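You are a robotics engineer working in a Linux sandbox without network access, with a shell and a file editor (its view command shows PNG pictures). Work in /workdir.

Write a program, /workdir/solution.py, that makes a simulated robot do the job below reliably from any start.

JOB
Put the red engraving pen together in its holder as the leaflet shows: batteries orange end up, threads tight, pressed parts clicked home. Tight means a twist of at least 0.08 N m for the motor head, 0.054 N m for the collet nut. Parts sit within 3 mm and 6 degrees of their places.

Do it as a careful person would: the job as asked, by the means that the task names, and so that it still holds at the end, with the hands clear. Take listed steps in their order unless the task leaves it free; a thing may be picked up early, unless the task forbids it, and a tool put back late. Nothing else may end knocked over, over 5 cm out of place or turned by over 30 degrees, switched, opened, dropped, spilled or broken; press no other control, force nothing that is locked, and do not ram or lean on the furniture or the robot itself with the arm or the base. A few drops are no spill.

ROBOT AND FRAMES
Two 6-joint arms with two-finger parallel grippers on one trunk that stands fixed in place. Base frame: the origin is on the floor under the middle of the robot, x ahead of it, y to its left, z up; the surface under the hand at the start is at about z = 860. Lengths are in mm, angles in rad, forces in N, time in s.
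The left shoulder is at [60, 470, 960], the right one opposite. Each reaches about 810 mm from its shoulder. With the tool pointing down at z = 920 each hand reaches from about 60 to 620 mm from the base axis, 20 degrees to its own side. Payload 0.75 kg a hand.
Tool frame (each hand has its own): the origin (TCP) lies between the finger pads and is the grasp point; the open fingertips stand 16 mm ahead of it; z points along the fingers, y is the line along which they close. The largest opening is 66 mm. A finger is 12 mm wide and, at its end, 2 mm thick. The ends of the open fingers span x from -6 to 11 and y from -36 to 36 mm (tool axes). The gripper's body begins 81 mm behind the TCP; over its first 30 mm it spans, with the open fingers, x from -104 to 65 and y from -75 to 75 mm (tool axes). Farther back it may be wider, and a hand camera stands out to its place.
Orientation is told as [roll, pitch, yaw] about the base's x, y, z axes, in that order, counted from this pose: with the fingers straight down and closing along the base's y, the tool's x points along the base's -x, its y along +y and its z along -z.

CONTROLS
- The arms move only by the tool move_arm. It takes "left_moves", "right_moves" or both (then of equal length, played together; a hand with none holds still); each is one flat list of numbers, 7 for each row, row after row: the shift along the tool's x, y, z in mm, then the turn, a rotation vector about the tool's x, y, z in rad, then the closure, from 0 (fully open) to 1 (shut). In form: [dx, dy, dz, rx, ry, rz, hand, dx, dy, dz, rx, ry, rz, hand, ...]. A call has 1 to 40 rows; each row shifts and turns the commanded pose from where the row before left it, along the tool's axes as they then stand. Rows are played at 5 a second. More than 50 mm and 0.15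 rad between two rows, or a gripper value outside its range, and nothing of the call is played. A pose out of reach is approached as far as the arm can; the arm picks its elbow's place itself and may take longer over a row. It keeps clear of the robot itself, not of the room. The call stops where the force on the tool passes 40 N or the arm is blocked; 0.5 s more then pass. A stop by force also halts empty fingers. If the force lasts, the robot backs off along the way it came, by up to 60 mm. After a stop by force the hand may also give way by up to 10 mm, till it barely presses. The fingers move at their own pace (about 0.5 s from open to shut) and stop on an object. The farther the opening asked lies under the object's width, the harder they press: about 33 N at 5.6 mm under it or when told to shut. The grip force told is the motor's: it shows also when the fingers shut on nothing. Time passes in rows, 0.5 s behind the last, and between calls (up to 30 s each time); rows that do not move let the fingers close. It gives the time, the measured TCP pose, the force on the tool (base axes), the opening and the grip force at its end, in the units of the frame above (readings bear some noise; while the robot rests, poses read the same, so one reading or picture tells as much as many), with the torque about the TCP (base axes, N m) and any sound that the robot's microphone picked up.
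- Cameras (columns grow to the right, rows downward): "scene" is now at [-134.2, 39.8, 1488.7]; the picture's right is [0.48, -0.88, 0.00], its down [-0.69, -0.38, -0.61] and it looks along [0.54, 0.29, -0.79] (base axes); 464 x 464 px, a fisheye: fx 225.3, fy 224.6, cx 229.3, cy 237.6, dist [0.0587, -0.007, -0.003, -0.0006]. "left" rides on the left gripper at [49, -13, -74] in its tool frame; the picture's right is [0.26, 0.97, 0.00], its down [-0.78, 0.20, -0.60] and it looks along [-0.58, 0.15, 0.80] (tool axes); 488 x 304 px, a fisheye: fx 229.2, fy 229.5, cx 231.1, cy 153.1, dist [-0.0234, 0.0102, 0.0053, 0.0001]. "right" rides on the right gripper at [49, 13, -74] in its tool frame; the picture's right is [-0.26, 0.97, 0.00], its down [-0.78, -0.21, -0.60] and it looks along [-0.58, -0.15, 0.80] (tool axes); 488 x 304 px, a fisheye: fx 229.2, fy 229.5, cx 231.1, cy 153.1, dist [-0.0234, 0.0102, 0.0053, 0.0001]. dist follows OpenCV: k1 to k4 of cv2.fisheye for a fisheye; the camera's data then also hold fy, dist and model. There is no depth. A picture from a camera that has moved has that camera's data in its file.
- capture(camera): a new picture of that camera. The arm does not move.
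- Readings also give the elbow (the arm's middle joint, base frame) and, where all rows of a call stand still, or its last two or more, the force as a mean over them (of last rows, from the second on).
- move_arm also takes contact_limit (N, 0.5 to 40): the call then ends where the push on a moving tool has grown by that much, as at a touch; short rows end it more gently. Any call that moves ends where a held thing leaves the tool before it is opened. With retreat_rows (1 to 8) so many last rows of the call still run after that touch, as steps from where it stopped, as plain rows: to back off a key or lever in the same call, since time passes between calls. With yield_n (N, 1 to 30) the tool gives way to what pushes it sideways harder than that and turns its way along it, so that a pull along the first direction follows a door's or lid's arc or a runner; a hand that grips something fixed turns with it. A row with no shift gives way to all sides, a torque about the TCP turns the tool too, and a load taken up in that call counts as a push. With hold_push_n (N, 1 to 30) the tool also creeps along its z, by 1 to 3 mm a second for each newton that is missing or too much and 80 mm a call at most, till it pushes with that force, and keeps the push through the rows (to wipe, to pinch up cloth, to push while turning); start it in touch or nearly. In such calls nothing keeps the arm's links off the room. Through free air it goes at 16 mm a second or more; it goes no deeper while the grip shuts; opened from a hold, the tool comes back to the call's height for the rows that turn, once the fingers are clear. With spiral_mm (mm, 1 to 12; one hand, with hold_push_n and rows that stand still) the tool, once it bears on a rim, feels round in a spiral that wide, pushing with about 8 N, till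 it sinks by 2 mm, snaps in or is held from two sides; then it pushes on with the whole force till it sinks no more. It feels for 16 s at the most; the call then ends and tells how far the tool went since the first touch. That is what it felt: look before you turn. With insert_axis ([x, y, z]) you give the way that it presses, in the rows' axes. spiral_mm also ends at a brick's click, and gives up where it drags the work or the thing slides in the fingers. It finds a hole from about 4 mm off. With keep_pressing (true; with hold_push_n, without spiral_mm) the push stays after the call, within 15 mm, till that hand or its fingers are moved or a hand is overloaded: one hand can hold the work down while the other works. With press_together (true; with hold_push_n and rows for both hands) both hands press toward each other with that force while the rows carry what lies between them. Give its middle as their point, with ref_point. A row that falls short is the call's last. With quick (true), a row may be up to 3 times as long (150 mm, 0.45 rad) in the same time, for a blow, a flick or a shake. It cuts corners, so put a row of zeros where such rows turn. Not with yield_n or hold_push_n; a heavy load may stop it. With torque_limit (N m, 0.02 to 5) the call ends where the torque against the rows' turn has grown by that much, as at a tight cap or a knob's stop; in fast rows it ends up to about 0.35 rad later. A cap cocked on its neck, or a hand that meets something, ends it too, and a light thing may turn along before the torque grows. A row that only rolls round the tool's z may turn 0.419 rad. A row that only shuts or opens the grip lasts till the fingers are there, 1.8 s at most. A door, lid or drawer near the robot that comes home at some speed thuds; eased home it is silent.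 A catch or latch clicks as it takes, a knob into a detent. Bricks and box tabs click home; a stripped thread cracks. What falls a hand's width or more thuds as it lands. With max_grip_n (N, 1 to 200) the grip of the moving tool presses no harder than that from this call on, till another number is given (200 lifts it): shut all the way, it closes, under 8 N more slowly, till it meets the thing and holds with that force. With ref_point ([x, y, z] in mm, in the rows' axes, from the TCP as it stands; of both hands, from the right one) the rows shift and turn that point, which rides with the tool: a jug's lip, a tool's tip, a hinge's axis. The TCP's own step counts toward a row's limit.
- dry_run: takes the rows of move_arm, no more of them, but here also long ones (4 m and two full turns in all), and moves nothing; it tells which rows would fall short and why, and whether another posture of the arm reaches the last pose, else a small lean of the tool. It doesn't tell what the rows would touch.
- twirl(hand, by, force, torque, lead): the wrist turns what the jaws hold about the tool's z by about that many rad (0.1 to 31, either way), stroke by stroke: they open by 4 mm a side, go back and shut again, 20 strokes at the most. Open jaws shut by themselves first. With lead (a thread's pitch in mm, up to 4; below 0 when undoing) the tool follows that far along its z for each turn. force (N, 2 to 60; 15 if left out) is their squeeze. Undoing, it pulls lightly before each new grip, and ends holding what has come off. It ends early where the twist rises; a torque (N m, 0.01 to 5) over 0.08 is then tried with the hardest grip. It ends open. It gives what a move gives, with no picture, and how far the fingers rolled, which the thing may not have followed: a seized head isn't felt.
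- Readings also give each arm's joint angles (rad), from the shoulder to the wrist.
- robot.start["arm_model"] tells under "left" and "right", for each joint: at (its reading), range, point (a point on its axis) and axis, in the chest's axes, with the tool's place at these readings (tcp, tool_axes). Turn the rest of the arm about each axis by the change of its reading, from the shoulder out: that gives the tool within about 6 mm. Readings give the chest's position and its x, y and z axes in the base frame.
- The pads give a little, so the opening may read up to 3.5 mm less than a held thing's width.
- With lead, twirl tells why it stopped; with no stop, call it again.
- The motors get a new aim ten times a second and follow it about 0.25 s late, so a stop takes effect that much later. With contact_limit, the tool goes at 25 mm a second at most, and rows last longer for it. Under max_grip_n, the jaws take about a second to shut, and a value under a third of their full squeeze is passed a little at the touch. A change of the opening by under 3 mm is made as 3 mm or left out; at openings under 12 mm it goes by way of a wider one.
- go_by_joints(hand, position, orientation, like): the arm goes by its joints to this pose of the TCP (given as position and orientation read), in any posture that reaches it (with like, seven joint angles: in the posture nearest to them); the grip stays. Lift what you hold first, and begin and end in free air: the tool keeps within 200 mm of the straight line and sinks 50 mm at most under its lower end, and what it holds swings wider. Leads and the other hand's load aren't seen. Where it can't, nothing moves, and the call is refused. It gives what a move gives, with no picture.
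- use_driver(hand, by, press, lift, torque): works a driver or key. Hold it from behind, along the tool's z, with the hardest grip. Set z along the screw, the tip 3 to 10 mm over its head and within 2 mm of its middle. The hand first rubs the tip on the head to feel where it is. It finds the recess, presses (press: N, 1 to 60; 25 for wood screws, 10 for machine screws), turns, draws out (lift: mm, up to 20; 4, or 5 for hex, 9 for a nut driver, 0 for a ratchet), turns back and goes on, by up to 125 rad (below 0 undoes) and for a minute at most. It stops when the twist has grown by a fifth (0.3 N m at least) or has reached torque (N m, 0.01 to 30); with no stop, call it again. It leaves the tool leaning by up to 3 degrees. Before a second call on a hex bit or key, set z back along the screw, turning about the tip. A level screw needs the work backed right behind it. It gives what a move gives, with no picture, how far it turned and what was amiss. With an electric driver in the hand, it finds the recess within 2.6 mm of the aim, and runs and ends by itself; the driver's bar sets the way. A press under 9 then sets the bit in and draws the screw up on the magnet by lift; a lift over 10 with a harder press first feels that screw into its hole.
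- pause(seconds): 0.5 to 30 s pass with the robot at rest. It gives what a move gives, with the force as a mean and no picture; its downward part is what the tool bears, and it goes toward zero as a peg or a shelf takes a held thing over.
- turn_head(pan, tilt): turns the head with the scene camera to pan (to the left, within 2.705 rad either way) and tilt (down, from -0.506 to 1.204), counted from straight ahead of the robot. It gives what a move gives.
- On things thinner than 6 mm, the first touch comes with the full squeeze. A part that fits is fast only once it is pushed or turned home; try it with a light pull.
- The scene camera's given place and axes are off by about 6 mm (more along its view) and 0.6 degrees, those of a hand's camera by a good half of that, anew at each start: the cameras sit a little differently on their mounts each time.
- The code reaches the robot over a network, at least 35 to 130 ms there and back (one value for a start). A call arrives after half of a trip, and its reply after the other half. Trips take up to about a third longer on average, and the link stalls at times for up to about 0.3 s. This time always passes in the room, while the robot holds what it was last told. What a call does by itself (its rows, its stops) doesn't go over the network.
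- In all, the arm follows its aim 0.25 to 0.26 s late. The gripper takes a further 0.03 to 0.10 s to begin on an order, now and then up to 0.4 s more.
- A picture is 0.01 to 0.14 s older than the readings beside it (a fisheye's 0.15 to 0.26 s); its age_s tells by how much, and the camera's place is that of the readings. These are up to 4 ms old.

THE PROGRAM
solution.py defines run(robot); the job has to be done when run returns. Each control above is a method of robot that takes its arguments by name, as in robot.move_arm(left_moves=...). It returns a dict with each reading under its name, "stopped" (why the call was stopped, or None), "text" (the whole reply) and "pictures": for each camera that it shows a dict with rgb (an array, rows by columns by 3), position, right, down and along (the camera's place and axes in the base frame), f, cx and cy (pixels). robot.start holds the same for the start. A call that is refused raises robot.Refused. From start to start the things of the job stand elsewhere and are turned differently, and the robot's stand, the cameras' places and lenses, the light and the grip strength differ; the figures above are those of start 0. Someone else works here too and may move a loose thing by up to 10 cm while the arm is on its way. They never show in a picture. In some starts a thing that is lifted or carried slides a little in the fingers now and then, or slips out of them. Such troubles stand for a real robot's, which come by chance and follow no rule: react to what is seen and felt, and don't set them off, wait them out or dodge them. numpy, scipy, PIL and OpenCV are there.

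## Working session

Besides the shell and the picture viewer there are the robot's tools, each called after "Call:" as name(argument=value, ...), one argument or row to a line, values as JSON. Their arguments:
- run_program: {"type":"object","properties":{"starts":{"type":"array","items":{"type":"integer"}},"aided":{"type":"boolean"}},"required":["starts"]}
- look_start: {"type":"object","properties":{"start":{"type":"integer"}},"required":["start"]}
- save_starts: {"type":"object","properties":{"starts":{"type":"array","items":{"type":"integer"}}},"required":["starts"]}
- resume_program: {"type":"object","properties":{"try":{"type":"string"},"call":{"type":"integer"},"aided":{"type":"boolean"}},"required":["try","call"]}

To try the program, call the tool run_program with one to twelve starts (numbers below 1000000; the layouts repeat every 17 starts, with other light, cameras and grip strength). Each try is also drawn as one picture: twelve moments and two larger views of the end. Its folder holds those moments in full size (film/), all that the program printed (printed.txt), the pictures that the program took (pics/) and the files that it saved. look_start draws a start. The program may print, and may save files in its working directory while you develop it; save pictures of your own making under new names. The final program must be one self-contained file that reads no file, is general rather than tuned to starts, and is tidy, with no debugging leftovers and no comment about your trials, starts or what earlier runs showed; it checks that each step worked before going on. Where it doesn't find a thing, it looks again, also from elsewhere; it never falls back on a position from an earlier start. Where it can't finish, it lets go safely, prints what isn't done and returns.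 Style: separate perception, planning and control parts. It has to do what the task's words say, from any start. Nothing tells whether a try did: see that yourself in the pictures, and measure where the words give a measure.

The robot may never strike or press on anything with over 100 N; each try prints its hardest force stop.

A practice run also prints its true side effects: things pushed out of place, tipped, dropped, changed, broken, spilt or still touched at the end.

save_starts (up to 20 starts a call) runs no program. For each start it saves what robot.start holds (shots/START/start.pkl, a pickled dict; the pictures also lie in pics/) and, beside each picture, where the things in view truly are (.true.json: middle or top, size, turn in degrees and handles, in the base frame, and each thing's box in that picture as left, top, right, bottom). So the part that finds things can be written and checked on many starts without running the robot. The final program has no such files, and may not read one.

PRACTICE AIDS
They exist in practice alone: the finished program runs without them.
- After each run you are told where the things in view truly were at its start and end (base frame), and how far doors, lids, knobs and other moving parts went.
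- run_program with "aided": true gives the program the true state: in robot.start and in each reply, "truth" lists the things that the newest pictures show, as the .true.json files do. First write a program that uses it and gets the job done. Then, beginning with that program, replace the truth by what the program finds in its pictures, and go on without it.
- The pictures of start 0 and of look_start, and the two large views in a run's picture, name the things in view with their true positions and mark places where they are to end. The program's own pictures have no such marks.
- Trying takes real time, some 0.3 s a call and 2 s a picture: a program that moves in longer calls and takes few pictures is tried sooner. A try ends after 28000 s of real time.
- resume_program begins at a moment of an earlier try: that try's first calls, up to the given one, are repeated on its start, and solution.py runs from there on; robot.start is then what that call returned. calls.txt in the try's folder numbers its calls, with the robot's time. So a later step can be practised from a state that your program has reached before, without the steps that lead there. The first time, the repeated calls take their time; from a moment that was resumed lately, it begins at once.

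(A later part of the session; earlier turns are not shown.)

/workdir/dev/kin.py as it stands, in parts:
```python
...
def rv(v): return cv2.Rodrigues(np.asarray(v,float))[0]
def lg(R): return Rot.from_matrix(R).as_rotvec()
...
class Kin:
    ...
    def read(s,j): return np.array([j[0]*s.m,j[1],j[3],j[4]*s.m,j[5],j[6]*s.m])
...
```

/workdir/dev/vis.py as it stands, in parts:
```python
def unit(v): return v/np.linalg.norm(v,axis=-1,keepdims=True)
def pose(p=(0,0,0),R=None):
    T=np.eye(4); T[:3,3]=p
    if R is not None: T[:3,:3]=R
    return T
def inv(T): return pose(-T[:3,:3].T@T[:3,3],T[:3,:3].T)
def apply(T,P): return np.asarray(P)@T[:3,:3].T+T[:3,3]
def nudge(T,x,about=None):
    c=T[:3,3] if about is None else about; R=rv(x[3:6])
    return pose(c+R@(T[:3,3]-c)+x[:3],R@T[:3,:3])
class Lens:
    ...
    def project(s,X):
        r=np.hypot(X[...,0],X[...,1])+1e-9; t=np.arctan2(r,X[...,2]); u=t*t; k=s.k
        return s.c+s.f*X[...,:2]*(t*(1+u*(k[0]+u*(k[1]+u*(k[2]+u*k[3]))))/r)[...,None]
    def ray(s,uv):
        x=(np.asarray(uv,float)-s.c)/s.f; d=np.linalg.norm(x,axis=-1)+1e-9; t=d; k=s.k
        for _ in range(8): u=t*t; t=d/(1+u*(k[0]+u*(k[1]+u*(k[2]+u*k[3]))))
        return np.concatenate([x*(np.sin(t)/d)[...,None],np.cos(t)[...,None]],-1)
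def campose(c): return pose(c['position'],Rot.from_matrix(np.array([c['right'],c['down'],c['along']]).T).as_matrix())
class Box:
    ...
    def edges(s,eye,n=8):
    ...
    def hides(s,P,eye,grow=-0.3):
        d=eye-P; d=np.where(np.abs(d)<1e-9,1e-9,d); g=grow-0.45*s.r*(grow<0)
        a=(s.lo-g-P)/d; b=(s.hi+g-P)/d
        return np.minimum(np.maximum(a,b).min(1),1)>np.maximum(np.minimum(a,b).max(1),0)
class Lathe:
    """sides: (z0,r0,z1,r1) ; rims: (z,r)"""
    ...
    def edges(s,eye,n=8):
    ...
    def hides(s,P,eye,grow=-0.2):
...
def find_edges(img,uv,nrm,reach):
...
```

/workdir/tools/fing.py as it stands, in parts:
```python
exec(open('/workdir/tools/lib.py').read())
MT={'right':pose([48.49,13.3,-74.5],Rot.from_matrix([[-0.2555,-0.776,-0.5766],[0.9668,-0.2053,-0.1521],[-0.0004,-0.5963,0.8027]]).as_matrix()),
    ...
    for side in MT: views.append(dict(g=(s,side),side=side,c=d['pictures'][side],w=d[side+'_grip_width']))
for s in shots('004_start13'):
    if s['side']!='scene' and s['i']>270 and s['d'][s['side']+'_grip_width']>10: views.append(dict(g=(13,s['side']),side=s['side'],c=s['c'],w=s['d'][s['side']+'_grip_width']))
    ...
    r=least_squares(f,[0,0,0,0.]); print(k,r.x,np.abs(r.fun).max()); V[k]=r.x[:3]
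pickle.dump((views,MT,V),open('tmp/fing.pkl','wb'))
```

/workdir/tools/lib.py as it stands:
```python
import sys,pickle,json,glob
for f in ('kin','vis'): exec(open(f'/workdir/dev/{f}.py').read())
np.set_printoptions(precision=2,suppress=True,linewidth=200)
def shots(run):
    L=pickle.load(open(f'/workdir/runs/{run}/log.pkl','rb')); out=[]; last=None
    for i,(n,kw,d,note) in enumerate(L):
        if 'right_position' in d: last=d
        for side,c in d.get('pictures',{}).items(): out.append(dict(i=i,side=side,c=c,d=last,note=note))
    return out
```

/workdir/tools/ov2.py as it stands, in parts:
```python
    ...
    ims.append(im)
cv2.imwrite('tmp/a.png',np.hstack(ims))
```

```bash
cd /workdir; cat > tools/fing2.py <<'E'
exec(open('/workdir/tools/lib.py').read())
views,MT,V=pickle.load(open('tmp/fing.pkl','rb'))
from scipy.optimize import least_squares
G=sorted({v['g'] for v in views})
# vertices: A,B tip corners; C far -x edge; Bo outer tip; E outer shoulder; H0 hole apex, H1 hole base, H2 hole +x
X0=np.array([[-2,.7,17],[8.4,.7,17],[-19,6.5,-45],[8.6,2.5,17],[20,22,-38],[1.8,2.5,-1],[-15,6.5,-50],[11,5.5,-38]],float)
SEG=[(0,1,4,(-1,1)),(0,2,14,(-1,1)),(3,4,14,(-1,1)),(5,6,10,(-1,1)),(5,7,10,(-1,1))]
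def samples(X,w):
    P=[];T=[];I=[]
    for k,(a,b,n,sgs) in enumerate(SEG):
        t=((np.arange(n)+1)/(n+1))[:,None]
        for sg in sgs:
            p=X[a]+t*(X[b]-X[a]); p[:,1]=sg*(p[:,1]+w/2); d=(X[b]-X[a])*[1,sg,1]
            P.append(p); T.append(np.tile(unit(d),(n,1))); I+=[k]*n
    return np.vstack(P),np.vstack(T),np.array(I)
def proj(v,X,m):
    P,T,I=samples(X,v['w']); Ti=inv(nudge(MT[v['side']],m))
    uv=v['ln'].project(apply(Ti,P)); d=unit(v['ln'].project(apply(Ti,P+T*.1))-uv)
    return uv,d[:,::-1]*[1,-1],I
m={g:np.zeros(6) for g in G}; X=X0.copy()
import itertools
for g in G:
    v=[v for v in views if v['g']==g][0]; im=v['img']; gr=np.sqrt((cv2.Sobel(im,5,1,0)**2+cv2.Sobel(im,5,0,1)**2).sum(2)); gr=cv2.GaussianBlur(np.sqrt(gr),(0,0),1.5)
    best=(-1,)
    for t in itertools.product(np.arange(-7,7.1,1),repeat=3):
        uv,_,I=proj(v,X,np.r_[t,0,0,0]) if 0 else (v['ln'].project(apply(inv(pose(MT[v['side']][:3,3]+t,MT[v['side']][:3,:3])),v.setdefault('P',samples(X,v['w'])[0]) if 'P' not in v else v['P'])),0,0)
        sc=cv2.remap(gr,uv[None,:,0].astype('f4'),uv[None,:,1].astype('f4'),1).mean()
        if sc>best[0]: best=(sc,t)
    m[g][:3]=best[1]
for reach in (5,4,3,2,2,2):
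    obs=[]
    for v in views:
        uv,n,I=proj(v,X,m[v['g']]); off,st=find_edges(v['img'],uv,n,reach)
        ok=(st>np.where(I<3,10,1.5))&(uv[:,1]<298)
        if v['w']<40: ok&=(I<3)
        if v['w']<60: ok&=(I!=1)|(uv[:,0]<230)
        obs.append((uv+n*off[:,None],n,ok))
    for it in range(3):
        N=24+6*len(G); H=np.zeros((N,N)); b=np.zeros(N); rs=[]
        for v,(tg,n,ok) in zip(views,obs):
            f=lambda x:((proj(v,x[:24].reshape(8,3),x[24:])[0]-tg)*n).sum(1)[ok]
            x=np.r_[X.ravel(),m[v['g']]]; r=f(x); J=np.array([(f(x+e*1e-4)-r)/1e-4 for e in np.eye(30)]).T
            w=1/(1+(r/(.25*reach))**2)/.4**2; ix=np.r_[0:24,24+6*G.index(v['g'])+np.arange(6)]
            H[np.ix_(ix,ix)]+=J.T@(J*w[:,None]); b[ix]+=J.T@(w*r); rs+=list(r)
        x=np.r_[X.ravel(),np.concatenate([m[g] for g in G])]; x0=np.r_[X0.ravel(),np.zeros(N-24)]; sg=np.r_[np.ones(24)*4,np.tile([2,2,2,.004,.004,.004],len(G))]
        x=x-np.linalg.solve(H+np.diag(1/sg**2),b+(x-x0)/sg**2); X=x[:24].reshape(8,3)
        for i,g in enumerate(G): m[g]=x[24+6*i:30+6*i]
    print(reach,np.median(np.abs(rs)),np.mean(np.abs(rs)<.7))
print(X); A=np.array([m[g] for g in G])*[1,1,1,57.3,57.3,57.3]; print(A.mean(0),A.std(0)); print(A[26:28])
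pickle.dump((X,m,MT),open('tmp/fing2.pkl','wb'))
ims=[]
for v in views[0:4]+views[-9:-7]:
    im=cv2.resize((255*(v['c']['rgb'][60:,50:400,::-1]/255.)**0.55).astype('u1'),None,fx=2,fy=2,interpolation=cv2.INTER_CUBIC)
    for u in proj(v,X,m[v['g']])[0]: cv2.circle(im,(int(u[0]*2+1-100),int(u[1]*2+1-120)),1,(0,0,255),-1)
    ims.append(im)
cv2.imwrite('tmp/a.png',np.vstack([np.hstack(ims[i:i+3]) for i in (0,3)]))
E
time python3 tools/fing2.py
```

```text
5 0.13378877182687177 0.9475796930342385
4 0.10540353209936125 0.9513838748495789
3 0.0974716673723276 0.9637577491654745
2 0.10088451144612172 0.9576271186440678
2 0.09993533151056311 0.9704979938635827
2 0.09637388603757147 0.9718343195266272
[[ -0.71   0.05  15.37]
 [  8.25   0.1   15.44]
 [-20.13   5.43 -38.35]
 [  9.33   3.13  13.55]
 [ 19.22  23.86 -35.07]
 [  2.62   2.08  -1.93]
 [-14.41   6.6  -50.12]
 [  9.74   5.56 -37.92]]
[-0.   -0.4  -0.01 -0.1  -0.    0.03] [3.17 1.86 4.29 0.18 0.16 0.27]
[[ 2.57  4.72 -5.82 -0.22  0.01 -0.03]
 [ 0.36  0.97 -1.34  0.   -0.07  0.03]]
real	0m10.215s
user	0m10.311s
sys	0m0.084s
```

View /workdir/tmp/a.png

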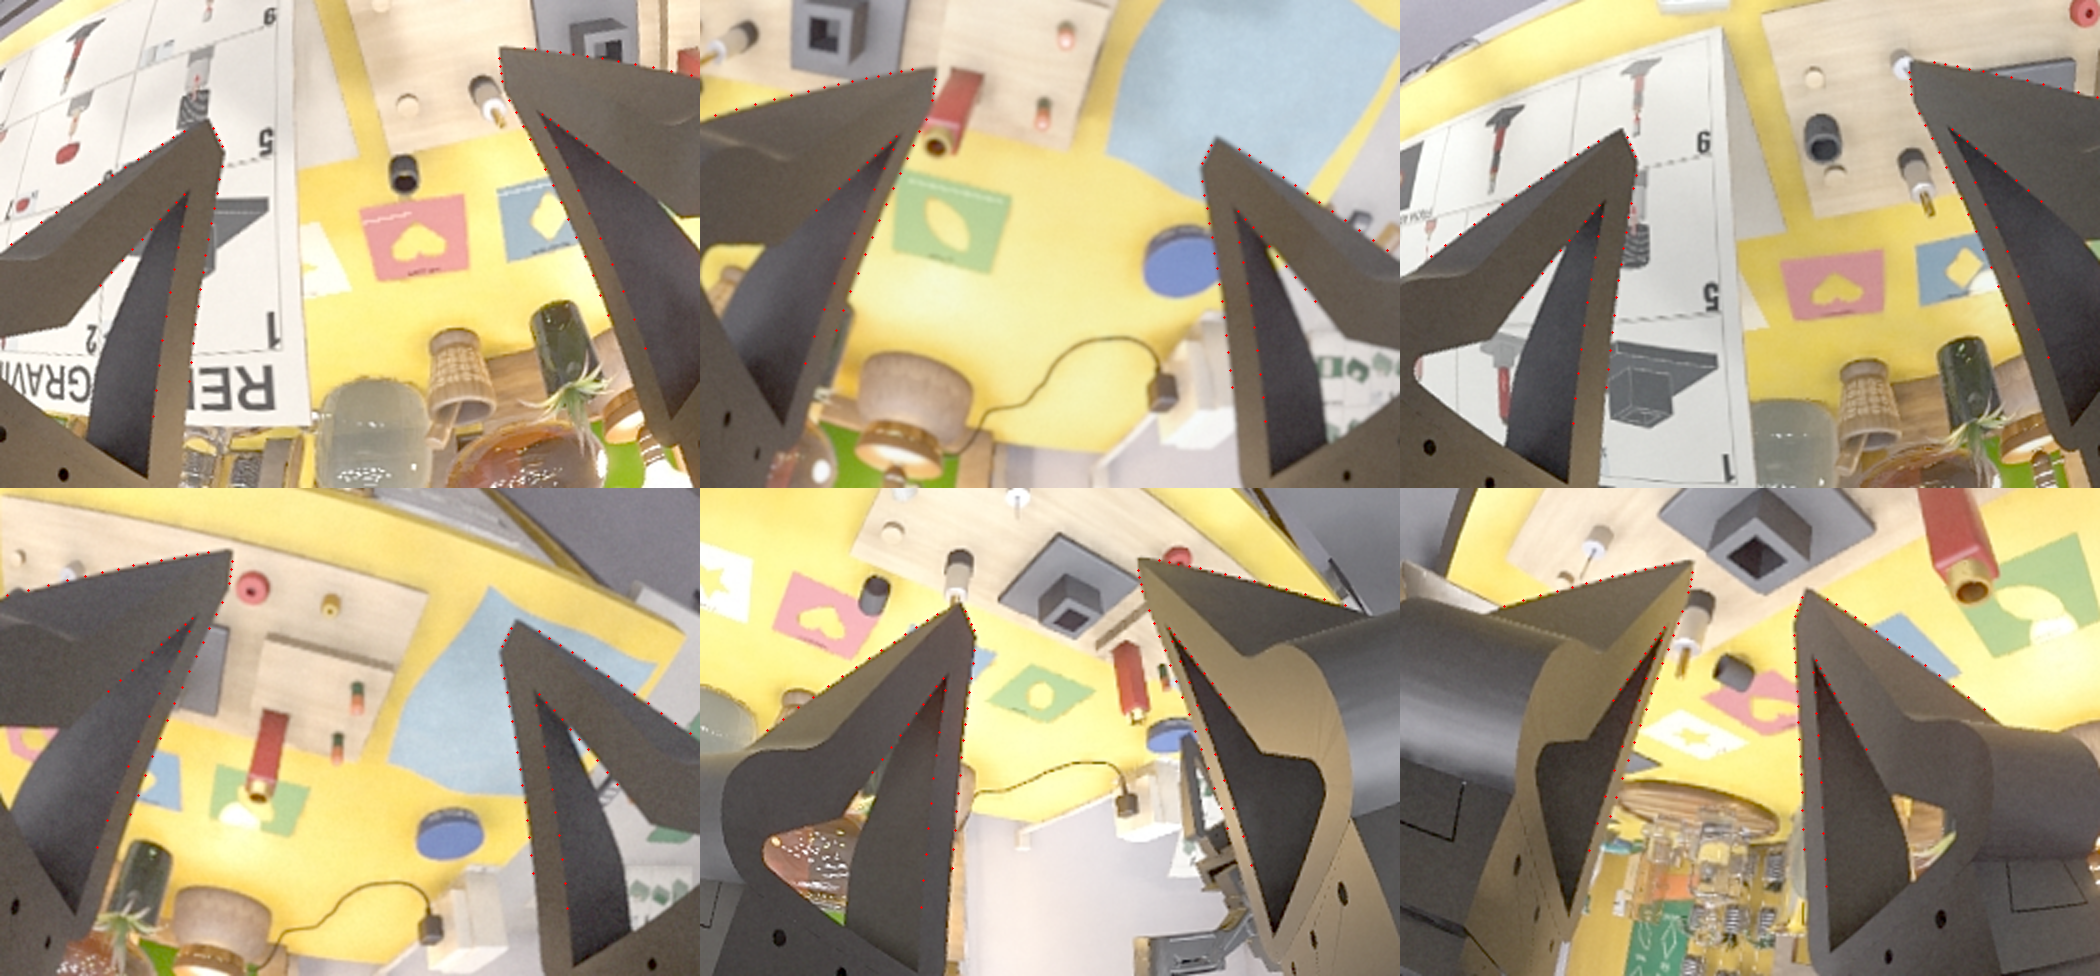

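```bash
cd /workdir; cat >> dev/vis.py <<'E'
FINGER_HULLS=[np.array([[-.7,0,15.4],[8.3,0,15.4],[8.7,2.6,15.4],[-.7,2.6,15.4],[-26,7,-55],[19,6.5,-48],[20,26,-39],[-22,26,-39]]),
              np.array([[21+7*np.cos(a),y,-48+8*np.sin(a)] for a in np.arange(8)*np.pi/4 for y in (6,28)]+[[0,6,-50],[0,28,-50]]),
              np.array([[x,y,z] for x in (-16,21) for y in (7,34) for z in (-50,-72)])]
def hull_mask(mask,lens,X):
    t=np.linspace(0,1,9)[:,None,None]; i,j=np.triu_indices(len(X),1)
    uv=lens.project((X[i]*t+X[j]*(1-t)).reshape(-1,3))
    cv2.fillConvexPoly(mask,cv2.convexHull(np.round(uv).astype('i4')),1)
def finger_mask(lens,mount,w,shape,grow=3):
    m=np.zeros(shape[:2],'u1')
    for H in FINGER_HULLS:
        for sg in (-1,1): hull_mask(m,lens,apply(inv(mount),(H+[0,w/2,0])*[1,sg,1]))
    v,u=np.mgrid[:shape[0],:shape[1]]
    m[(np.hypot(u-lens.c[0],v-lens.c[1])>250)]=1; m[[0,-1]]=1; m[:,[0,-1]]=1
    return cv2.dilate(m,cv2.getStructuringElement(cv2.MORPH_ELLIPSE,(2*grow+1,)*2))>0
def tensor(img,blur):
    gx=cv2.Sobel(img,5,1,0)/8; gy=cv2.Sobel(img,5,0,1)/8
    G=np.dstack([(gx*gx).sum(2),(gx*gy).sum(2),(gy*gy).sum(2)])
    G/=(np.sqrt(G[...,0]+G[...,2])+4)[...,None]**2
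    return cv2.GaussianBlur(G,(0,0),blur)
def shift_scores(G,uv,nrm,R):
    Gp=cv2.copyMakeBorder(G,R,R,R,R,0); S=np.zeros((2*R+1,2*R+1),'f4')
    for (u,v),(a,b) in zip(np.round(uv).astype(int),nrm):
        S+=Gp[v:v+2*R+1,u:u+2*R+1]@np.float32([a*a-b*b*.5,3*a*b,b*b-a*a*.5])
    return S/len(uv)
E
cat > tools/ba.py <<'E'
exec(open('/workdir/tools/lib.py').read())
X,mm,MT=pickle.load(open('tmp/fing2.pkl','rb'))
S=[s for s in shots('004_start13') if 134<s['i']<268 and s['side']!='scene']
B=pose([335,-60,0])
D0=dict(bx=90,by=178,btop=869,kx0=-30,kx1=72,ky0=70,ky1=173,ktop=885,hx=20,hy=0,pw=45,ptop=877,sw=18,stop=911,iw=11.5,
 rx=48,ry=94,rw=11,rtop=955,nr=8,ntop=965,nir=6,b1x=48,b1y=149,b2x=-7,b2y=149,br=5.2,bt=912.5,bm=899,mx=45,my=-92,mr0=11.5,mz0=883,mr1=10,mz1=910,mr2=3.5,mz2=935,
 gx=-60,gy=55,gr0=12,gz0=873,gr1=10,gz1=878,gr2=3.8,ux=-64,uy=112,ur0=7,uz0=880,ur1=4.5,uz1=884.5,sx=-40,sy=-92,sr=8,sz=885,p1x=50,p1y=-152,p2x=-35,p2y=-152,pr1=9,pr2=8,pz=876)
try: D0.update(pickle.load(open('tmp/ba.pkl','rb'))[0])
except Exception: pass
K=list(D0); 
def model(x):
    g=type('D',(),dict(zip(K,x))); z=g.btop; at=lambda a,b:B@pose([a,b,0])
    return [(Box([-g.bx,-g.by,860],[g.bx,g.by,z]),B,20),(Box([g.kx0,g.ky0,z],[g.kx1,g.ky1,g.ktop]),B,8),
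     (Box([-g.pw,-g.pw,z],[g.pw,g.pw,g.ptop],2),at(g.hx,g.hy),12),(Box([-g.sw,-g.sw,g.ptop],[g.sw,g.sw,g.stop]),at(g.hx,g.hy),8),(Box([-g.iw,-g.iw,g.stop-.01],[g.iw,g.iw,g.stop]),at(g.hx,g.hy),6),
     (Box([-g.rw,-g.rw,g.ktop],[g.rw,g.rw,g.rtop],2.5,False),at(g.rx,g.ry),10),(Lathe([(g.rtop,g.nr,g.ntop,g.nr)],[(g.ntop,g.nr),(g.ntop,g.nir)]),at(g.rx,g.ry),5)]+\
     [(Lathe([(g.ktop,g.br,g.bt,g.br)],[(g.bt,g.br),(g.bm,g.br)]),at(a,b),6) for a,b in ((g.b1x,g.b1y),(g.b2x,g.b2y))]+\
     [(Lathe([(z,g.mr0,g.mz0,g.mr0),(g.mz0,g.mr1,g.mz1,g.mr1),(g.mz1,g.mr2,g.mz2,g.mr2)],[(z,g.mr0),(g.mz1,g.mr1),(g.mz2,g.mr2),(g.mz0,g.mr1)]),at(g.mx,g.my),6),
      (Lathe([(z,g.gr0,g.gz0,g.gr0),(g.gz0,g.gr0,g.gz1,g.gr1)],[(z,g.gr0),(g.gz1,g.gr1),(g.gz1,g.gr2)]),at(g.gx,g.gy),6),
      (Lathe([(z,g.ur0,g.uz0,g.ur0),(g.uz0,g.ur0,g.uz1,g.ur1)],[(z,g.ur0),(g.uz1,g.ur1)]),at(g.ux,g.uy),5),
      (Lathe([(z,g.sr,g.sz,g.sr)],[(z,g.sr),(g.sz,g.sr)]),at(g.sx,g.sy),5),
      (Lathe([(z,g.pr1,g.pz,g.pr1)],[(z,g.pr1),(g.pz,g.pr1)]),at(g.p1x,g.p1y),5),(Lathe([(z,g.pr2,g.pz,g.pr2)],[(z,g.pr2),(g.pz,g.pr2)]),at(g.p2x,g.p2y),5)]
def samples(M,eye):
    P=[];T=[]
    for b,W,n in M:
        p,t=b.edges(apply(inv(W),eye),n); P.append(apply(W,p)); T.append(t@W[:3,:3].T)
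    return np.vstack(P),np.vstack(T)
def look(s,M):
    T=s['T']; eye=T[:3,3]; P,Tn=samples(M,eye); uv=s['ln'].project(apply(inv(T),P)); d=s['ln'].project(apply(inv(T),P+.1*Tn))-uv
    ok=(uv>0).all(1)&(uv<[487,303]).all(1)&(np.linalg.norm(d,axis=1)>.02); i=np.clip(np.round(uv).astype(int),0,[487,303]); ok&=~s['mask'][i[:,1],i[:,0]]
    for b,W,n in M: ok&=~b.hides(apply(inv(W),P),apply(inv(W),eye))
    return P,uv,unit(d)[:,::-1]*[1,-1],ok
x=np.array([D0[k] for k in K],float); x0=x.copy()
for s in S:
    c=s['c']; s['ln']=Lens(c); s['img']=cv2.GaussianBlur(c['rgb'].astype('f4'),(0,0),.7); s['mount']=nudge(MT[s['side']],mm[(13,s['side'])])
    s['T0']=s['T']=campose(c)@inv(MT[s['side']])@s['mount']; s['mask']=finger_mask(s['ln'],s['mount'],66,c['rgb'].shape)
    P,uv,n,ok=look(s,model(x)); sc=shift_scores(tensor(s['img'],2),uv[ok],n[ok],25); v,u=np.unravel_index(sc.argmax(),sc.shape)
    c0=uv[ok].mean(0); a,b=s['ln'].ray(c0),s['ln'].ray(c0+[u-25,v-25]); s['T']=s['T']@pose(R=rv(np.cross(b,a)))
for reach,free in ((8,0),(6,0),(5,0),(4,1),(4,1),(3,1),(3,1),(2,1),(2,1),(1.5,1),(1.5,1)):
    N=len(K)+6*len(S); H=np.zeros((N,N)); bb=np.zeros(N); M=model(x); rs=[]
    Md=[model(x+e*.01) for e in np.eye(len(K))] if free else []
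    for k,s in enumerate(S):
        P,uv,n,ok=look(s,M); off,st=find_edges(s['img'],uv,n,reach); ok&=st>1.5; T=s['T']
        f=lambda T,P:((s['ln'].project(apply(inv(T),P))-uv)*n).sum(1)[ok]
        J=np.zeros((ok.sum(),N))
        for j,e in enumerate(np.eye(6)): J[:,len(K)+6*k+j]=f(nudge(T,e*1e-4),P)/1e-4
        for j,m in enumerate(Md):
            p=samples(m,T[:3,3])[0]
            if len(p)==len(P): J[:,j]=f(T,p)/.01
        r=-off[ok]; w=1/(1+(r/(.25*reach))**2)/.4**2*np.minimum(st[ok]/10,1); H+=J.T@(J*w[:,None]); bb+=J.T@(w*r); rs+=list(r); s['dbg']=(uv[ok],r)
    sg=np.array([.001 if k in ('bx','by','btop','hx','hy') and k not in('bx','by') else 3 for k in K]+[20,20,20,.2,.2,.2]*len(S))
    for k in ('rx','ry','b1x','b1y','b2x','b2y','mx','my','gx','gy','ux','uy','sx','sy'): sg[K.index(k)]=.3
    d=-np.linalg.solve(H+np.diag(1/sg**2),bb+np.r_[x-x0,np.zeros(6*len(S))]/sg**2); x+=d[:len(K)]
    for k,s in enumerate(S): s['T']=nudge(s['T'],d[len(K)+6*k:][:6])
    print(reach,np.median(np.abs(rs)),np.mean(np.abs(rs)<.5))
print({k:round(float(v),2) for k,v in zip(K,x)})
for s in S:
    a=s['T']@inv(s['mount']); b=s['T0']@inv(s['mount']); print(s['i'],s['side'],a[:3,3]-b[:3,3],np.degrees(lg(a[:3,:3]@b[:3,:3].T)),len(s['dbg'][1]),'%.2f'%np.median(np.abs(s['dbg'][1])))
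pickle.dump((dict(zip(K,x)),[(s['i'],s['side'],s['T'],s['T0'],s['mount']) for s in S]),open('tmp/ba.pkl','wb'))
ims=[]
for s in [S[k] for k in (0,3,5,20)]:
    im=cv2.resize(s['c']['rgb'][:,:,::-1],None,fx=2,fy=2,interpolation=cv2.INTER_CUBIC)
    for u,r in zip(*s['dbg']): cv2.circle(im,(int(u[0]*2+1),int(u[1]*2+1)),1,(255,0,0) if abs(r)>.5 else (0,255,0),-1)
    ims.append(im[::-1,::-1])
cv2.imwrite('tmp/a.png',np.vstack([np.hstack(ims[i:i+2]) for i in (0,2)]))
E
time python3 tools/ba.py
```

```text
8 1.6722759008407593 0.15961155378486055
6 1.1768322587013245 0.24319329801650857
5 0.9912979314103723 0.2856614017769003
4 0.8464556187391281 0.3308559395515917
4 0.605152390897274 0.43763892319091136
3 0.4624594673514366 0.5268456375838926
3 0.3857357017695904 0.581184928111056
2 0.32053305208683014 0.6417239225484073
2 0.280784010887146 0.6764117941029485
1.5 0.2502691447734833 0.7070579306855552
1.5 0.2339065819978714 0.7180884776270757
{'bx': 89.0, 'by': 177.38, 'btop': 869.0, 'kx0': -26.52, 'kx1': 69.07, 'ky0': 72.05, 'ky1': 171.68, 'ktop': 882.71, 'hx': 20.0, 'hy': -0.0, 'pw': 44.46, 'ptop': 881.06, 'sw': 18.82, 'stop': 910.84, 'iw': 11.35, 'rx': 48.2, 'ry': 93.89, 'rw': 10.73, 'rtop': 954.85, 'nr': 8.05, 'ntop': 964.65, 'nir': 6.36, 'b1x': 48.29, 'b1y': 148.89, 'b2x': -6.61, 'b2y': 149.01, 'br': 5.01, 'bt': 911.72, 'bm': 899.73, 'mx': 45.04, 'my': -91.91, 'mr0': 11.36, 'mz0': 885.0, 'mr1': 9.43, 'mz1': 912.03, 'mr2': 3.46, 'mz2': 934.97, 'gx': -59.72, 'gy': 55.09, 'gr0': 12.67, 'gz0': 873.8, 'gr1': 10.46, 'gz1': 877.86, 'gr2': 3.64, 'ux': -63.53, 'uy': 112.13, 'ur0': 6.89, 'uz0': 880.98, 'ur1': 4.96, 'uz1': 884.49, 'sx': -39.95, 'sy': -91.65, 'sr': 7.93, 'sz': 885.19, 'p1x': 51.06, 'p1y': -152.52, 'p2x': -32.9, 'p2y': -151.71, 'pr1': 9.1, 'pr2': 7.7, 'pz': 877.8}
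139 right [ 1.6   0.37 -0.81] [-1.41 -1.01  2.06] 449 0.16
145 right [ 1.22 -2.34  2.62] [ 0.91 -4.16  0.92] 316 0.67
151 right [ 1.09 -0.21 -0.16] [-0.74 -0.49  2.52] 352 0.18
157 right [ 2.32  0.08 -0.24] [-1.83 -1.24  1.19] 378 0.17
163 right [ 0.66  0.15 -1.21] [-0.98 -0.54  2.58] 295 0.22
169 right [ 5.02  1.28 -0.77] [-0.87 -1.5   1.29] 430 0.38
175 right [ 1.16 -0.29 -0.23] [-1.06 -0.48  2.43] 423 0.22
181 right [ 4.04 -0.12  2.03] [-1.44 -1.32  1.42] 437 0.29
187 right [ 2.59 -0.63  0.07] [-0.99 -0.54  2.34] 340 0.14
193 right [ 1.9   0.37 -1.14] [-1.89 -0.6   1.89] 107 0.18
199 right [-0.25  0.72 -1.75] [-0.81 -0.22  2.42] 78 0.09
205 right [4.55 0.09 1.81] [-1.94 -1.05  1.38] 242 0.26
211 right [ 1.4  -0.   -0.74] [-0.87 -0.25  2.46] 261 0.24
217 right [ 2.31 -0.38  0.69] [-1.09 -0.35  2.29] 468 0.17
224 left [-1.39 -0.33  6.27] [-2.62  0.4   0.94] 391 0.19
230 left [-1.63 -2.78  4.42] [-2.68  0.21  0.85] 317 0.22
236 left [-3.87 -1.57  0.35] [-2.32  1.09 -0.03] 347 0.16
242 left [4.1  3.57 3.98] [-1.47 -0.48  2.18] 347 0.20
248 left [-3.38 -1.5   3.73] [-2.26  1.42  0.52] 476 0.29
254 left [-4.64  0.19 -1.03] [-1.38  2.25  0.12] 506 0.46
260 left [-2.26 -3.96  2.82] [-2.62  0.68  1.02] 513 0.19
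266 left [-4.01 -1.84 -1.15] [-0.6   2.31  0.19] 416 0.44
real	0m23.879s
user	0m42.189s
sys	0m0.140s
```

View /workdir/tmp/a.png

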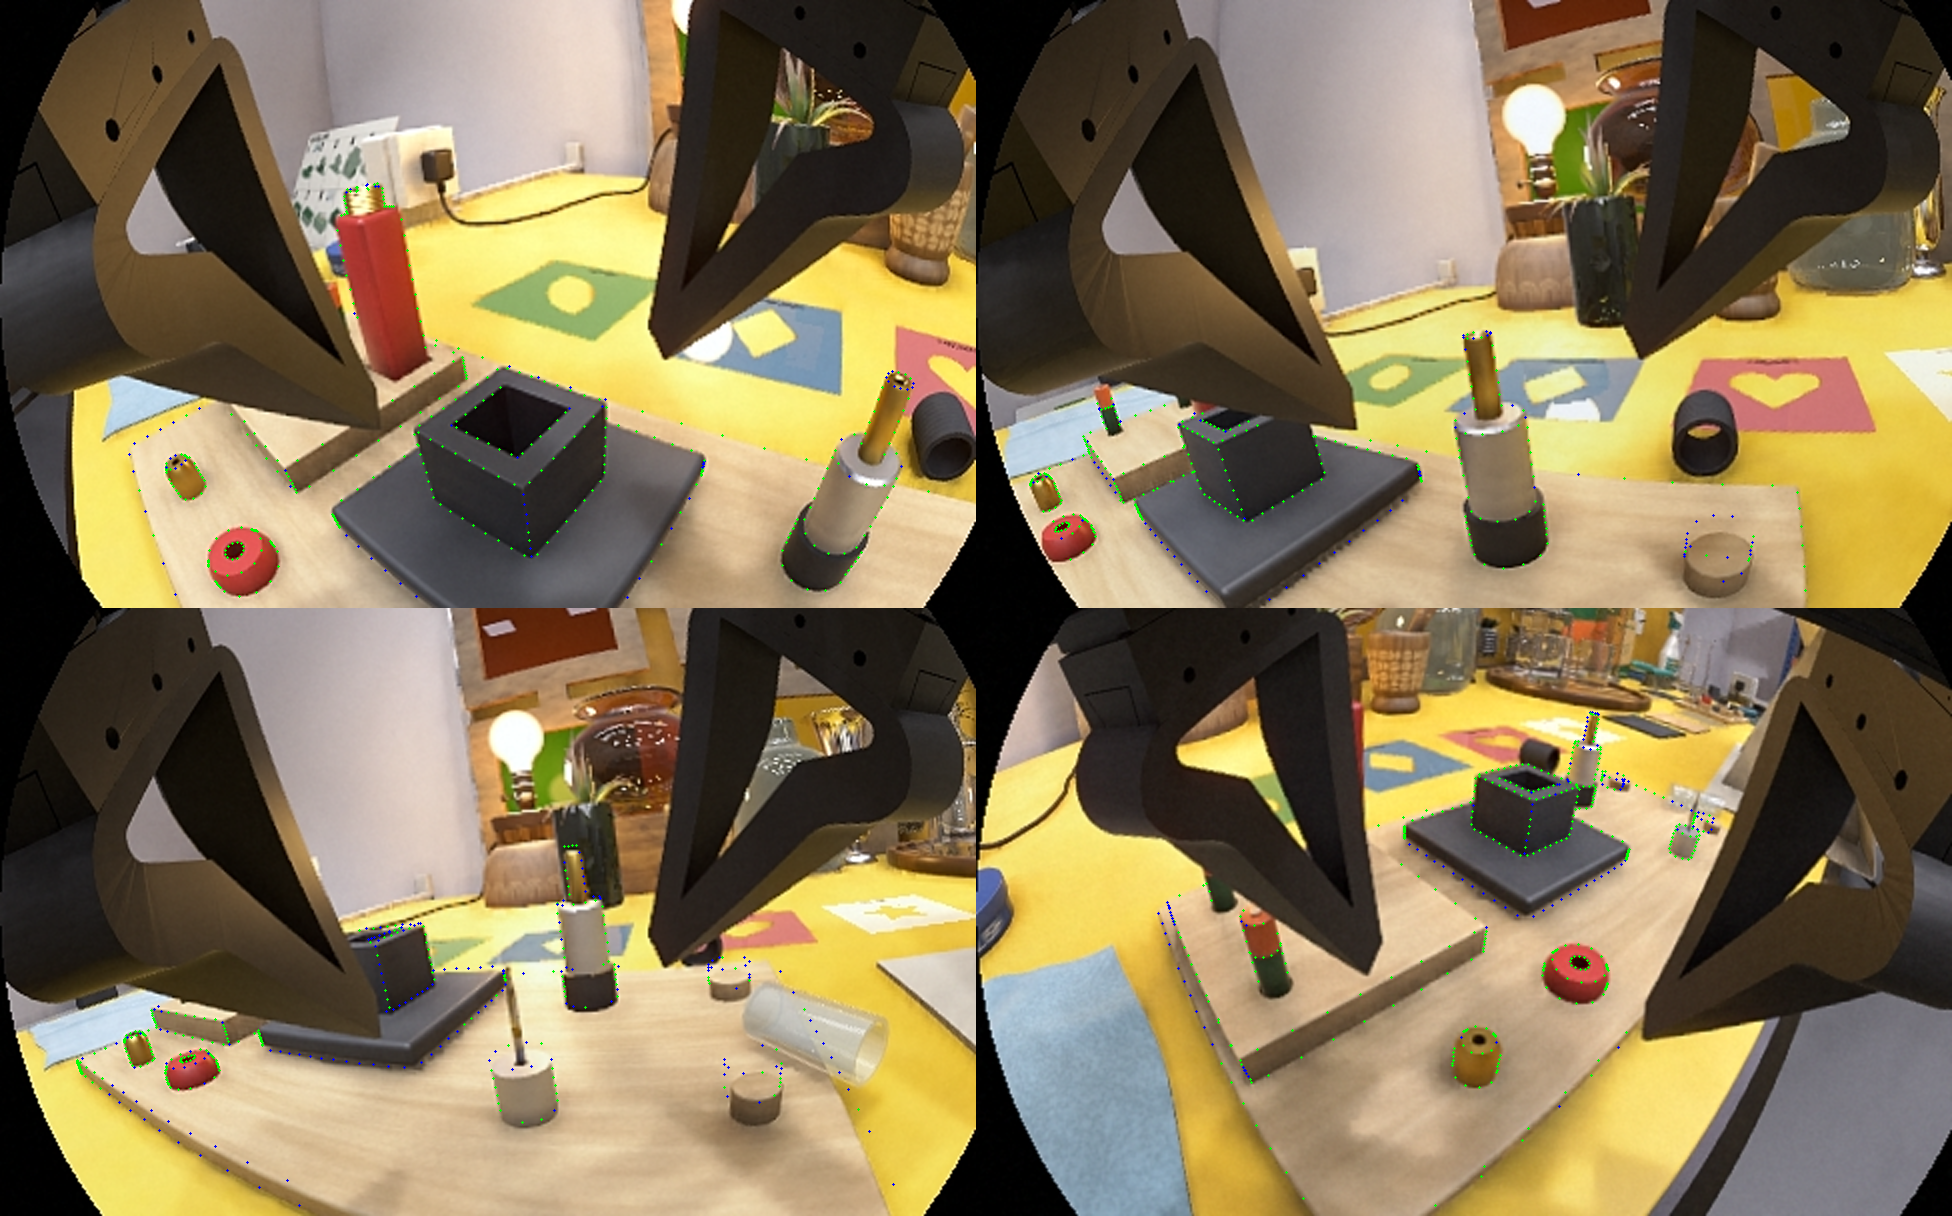

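```bash
cd /workdir; python3 - <<'E'
import pickle
d,r=pickle.load(open('tmp/ba.pkl','rb')); d.update(p1x=45,p1y=-150,p2x=-40,p2y=-150,pz=875,pr1=8.8,pr2=7.5); pickle.dump((d,r),open('tmp/ba.pkl','wb'))
E
python3 tools/ba.py >/dev/null; python3 tools/ba.py | tail -n 24
cat > tools/side.py <<'E'
exec(open('/workdir/tools/lib.py').read())
D,ps=pickle.load(open('tmp/ba.pkl','rb')); S={(s['i'],s['side']):s for s in shots('004_start13')}; T={i:(side,t) for i,side,t,_,_ in ps}
def side(i,x,y,z0,z1,hw=15,k=10):
    sd,t=T[i]; c=S[i,sd]['c']; o=np.array([335+x,-60+y,0]); d=o-t[:3,3]; u=unit(np.array([d[1],-d[0],0]))
    U,Z=np.meshgrid(np.arange(-hw,hw,1/k),np.arange(z1,z0,-1/k)); uv=Lens(c).project(apply(inv(t),o+U[...,None]*u+Z[...,None]*[0,0,1])).astype('f4')
    im=cv2.remap(c['rgb'][:,:,::-1].copy(),uv[...,0],uv[...,1],cv2.INTER_CUBIC)
    for z in range(int(np.ceil(z0/5)*5),z1,5): cv2.line(im,(0,(z1-z)*k),(12,(z1-z)*k),(255,0,0)); cv2.putText(im,str(z),(12,(z1-z)*k+4),0,.35,(255,0,0))
    for a in range(-10,11,5): cv2.line(im,((a+hw)*k,0),((a+hw)*k,10),(255,0,0))
    return im
a=np.hstack([side(157,45,-92,860,940),side(163,45,-92,860,940),side(169,-40,-92,860,940),side(175,-40,-92,860,940),side(248,-7,149,860,940),side(242,48,149,860,940)])
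b=np.hstack([side(181,-60,55,860,895),side(187,-60,55,860,895),side(254,-64,112,860,895),side(260,-64,112,860,895),side(224,48,94,940,975),side(230,48,94,940,975)])
cv2.imwrite('tmp/a.png',np.vstack([a,b]))
E
python3 tools/side.py
```

```text
1.5 0.21457064151763916 0.7534314948839531
{'bx': 88.87, 'by': 177.08, 'btop': 869.0, 'kx0': -26.44, 'kx1': 68.97, 'ky0': 71.93, 'ky1': 171.45, 'ktop': 882.67, 'hx': 20.0, 'hy': -0.0, 'pw': 44.41, 'ptop': 881.06, 'sw': 18.78, 'stop': 910.79, 'iw': 11.33, 'rx': 48.16, 'ry': 93.72, 'rw': 10.72, 'rtop': 954.81, 'nr': 8.05, 'ntop': 964.55, 'nir': 6.3, 'b1x': 48.28, 'b1y': 148.66, 'b2x': -6.55, 'b2y': 148.78, 'br': 5.0, 'bt': 911.73, 'bm': 899.76, 'mx': 44.99, 'my': -91.82, 'mr0': 11.32, 'mz0': 885.05, 'mr1': 9.42, 'mz1': 912.01, 'mr2': 3.46, 'mz2': 935.0, 'gx': -59.62, 'gy': 55.0, 'gr0': 12.63, 'gz0': 873.97, 'gr1': 10.44, 'gz1': 877.98, 'gr2': 3.63, 'ux': -63.44, 'uy': 111.9, 'ur0': 6.88, 'uz0': 880.93, 'ur1': 4.97, 'uz1': 884.46, 'sx': -39.83, 'sy': -91.56, 'sr': 7.94, 'sz': 884.98, 'p1x': 45.05, 'p1y': -152.75, 'p2x': -39.96, 'p2y': -152.42, 'pr1': 8.8, 'pr2': 6.58, 'pz': 876.78}
139 right [ 1.71  0.44 -0.91] [-1.42 -0.98  2.05] 448 0.16
145 right [ 0.89 -1.63  2.03] [ 0.34 -3.92  0.67] 324 0.68
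151 right [ 1.11 -0.1  -0.35] [-0.75 -0.5   2.51] 353 0.17
157 right [ 2.61  0.38 -0.36] [-1.84 -1.19  1.24] 383 0.17
163 right [ 0.67  0.28 -1.52] [-0.89 -0.55  2.59] 293 0.22
169 right [4.71 1.77 1.37] [-1.51 -1.66  1.22] 464 0.27
175 right [ 1.46  0.02 -0.62] [-1.02 -0.5   2.45] 420 0.21
181 right [ 4.44 -0.02  2.21] [-1.73 -1.1   1.43] 441 0.22
187 right [ 2.8  -0.64 -0.07] [-0.99 -0.55  2.33] 340 0.13
193 right [ 1.9   0.65 -1.25] [-1.9  -0.58  1.89] 108 0.15
199 right [-0.43  1.1  -2.03] [-0.71 -0.28  2.47] 77 0.10
205 right [5.58 0.5  0.92] [-1.71 -0.63  1.5 ] 249 0.32
211 right [ 1.83  0.3  -0.82] [-0.87 -0.16  2.54] 279 0.22
217 right [ 2.47 -0.26  0.42] [-1.08 -0.33  2.28] 476 0.16
224 left [-1.18 -0.62  6.12] [-2.6   0.43  0.89] 396 0.16
230 left [-1.56 -3.13  4.22] [-2.64  0.24  0.84] 321 0.20
236 left [-3.69 -1.8   0.22] [-2.29  1.12 -0.05] 351 0.17
242 left [4.25 3.14 3.91] [-1.42 -0.4   2.15] 348 0.20
248 left [-3.36 -1.59  3.34] [-2.56  1.31  0.53] 488 0.21
254 left [-4.36 -0.36 -1.42] [-1.46  2.1   0.24] 505 0.38
260 left [-2.17 -4.31  2.75] [-2.54  0.65  1.07] 510 0.17
266 left [-3.87 -1.58 -1.21] [-1.13  2.2   0.15] 440 0.46
```

View /workdir/tmp/a.png

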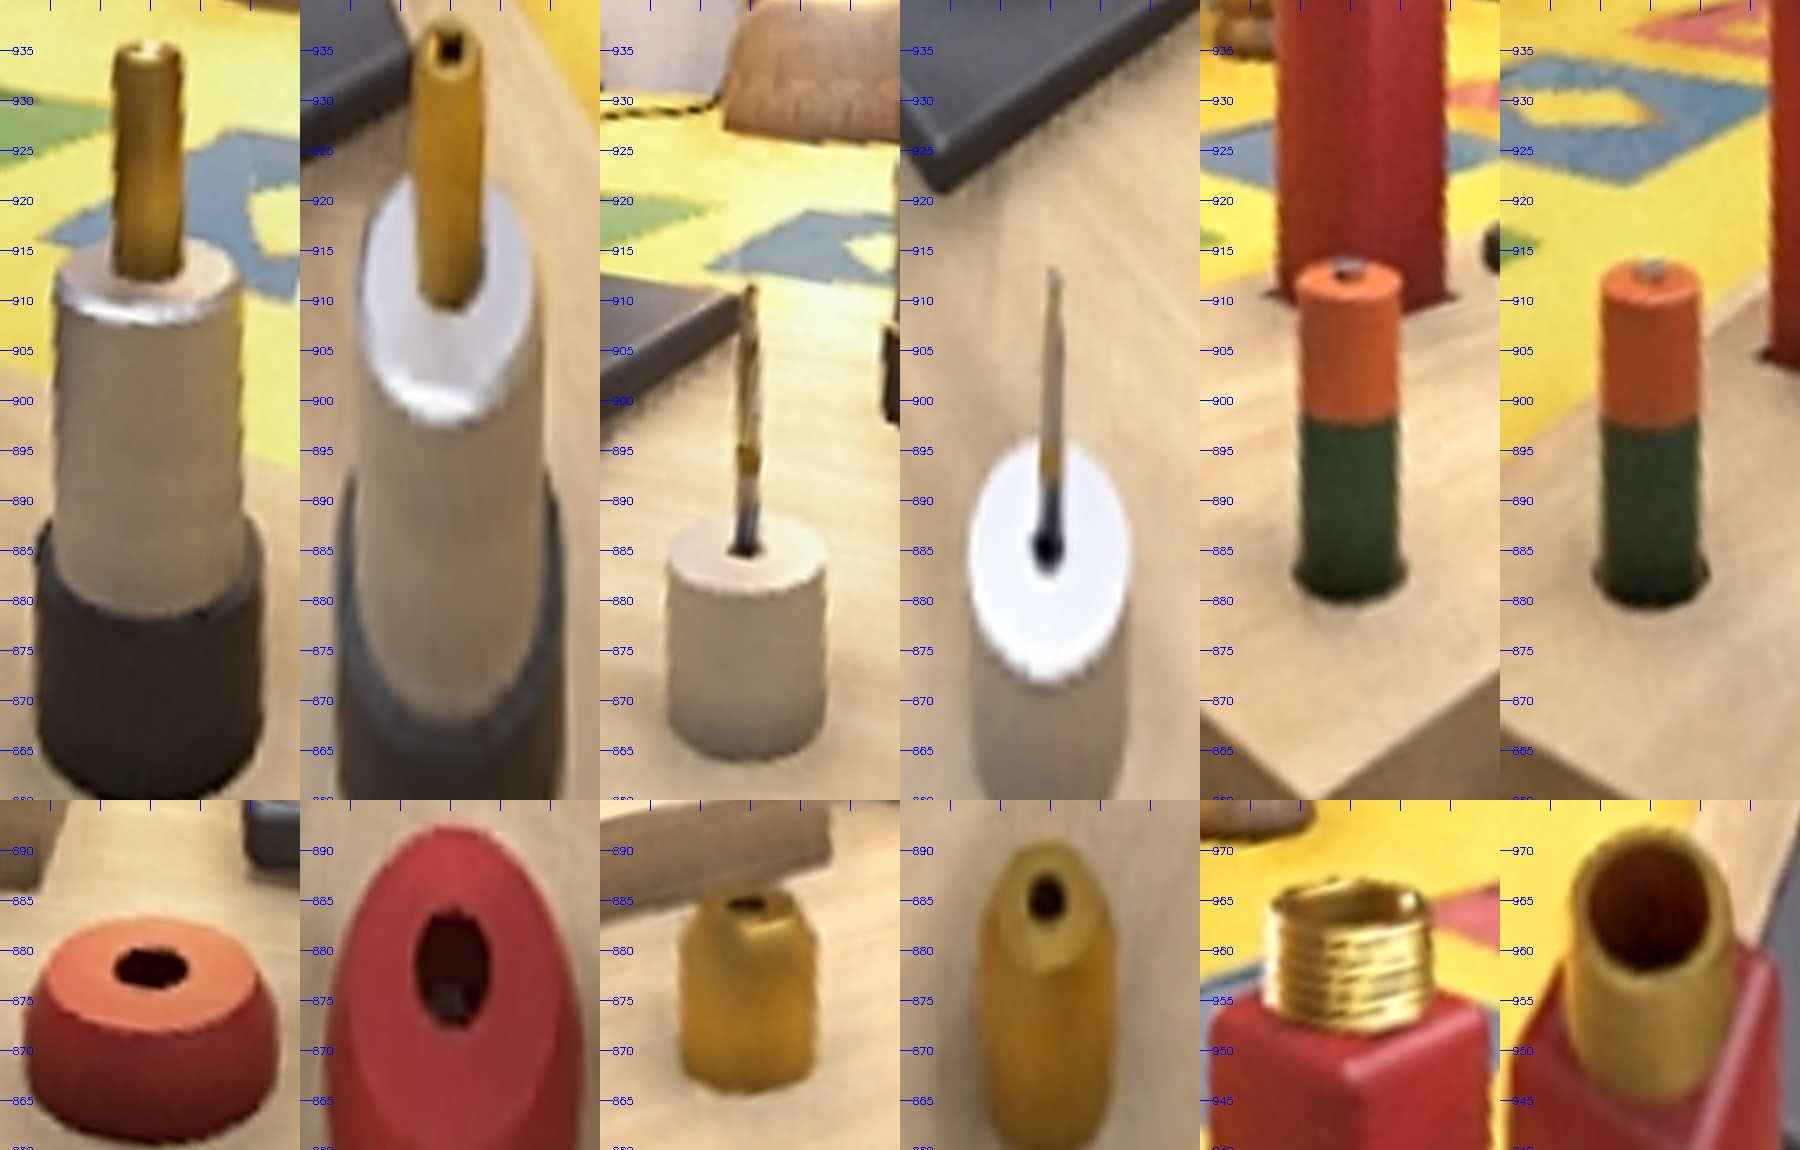

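```bash
cd /workdir
python3 - <<'E'
exec(open('/workdir/tools/lib.py').read())
D,ps=pickle.load(open('tmp/ba.pkl','rb')); S={(s['i'],s['side']):s for s in shots('004_start13')}; T={i:(side,t) for i,side,t,_,_ in ps}
def crop(i,P,h=38):
    sd,t=T[i]; c=S[i,sd]['c']; u,v=Lens(c).project(apply(inv(t),np.array(P,float))).astype(int)
    im=cv2.copyMakeBorder(c['rgb'][:,:,::-1],99,99,99,99,0)[v+99-h:v+99+h,u+99-h:u+99+h]
    return cv2.resize(im[::-1,::-1],(380,380),interpolation=cv2.INTER_CUBIC)
cap=[321,-233,878]; sl=[456,-201,872]
g=lambda a:(255*(a/255.)**.5).astype('u1')
cv2.imwrite('tmp/a.png',np.vstack([np.hstack([crop(i,cap,45) for i in (169,175,205,211,217)]),np.hstack([g(crop(i,sl)) for i in (157,163,193,199,205)])]))
E
```

```text
(no output)
```

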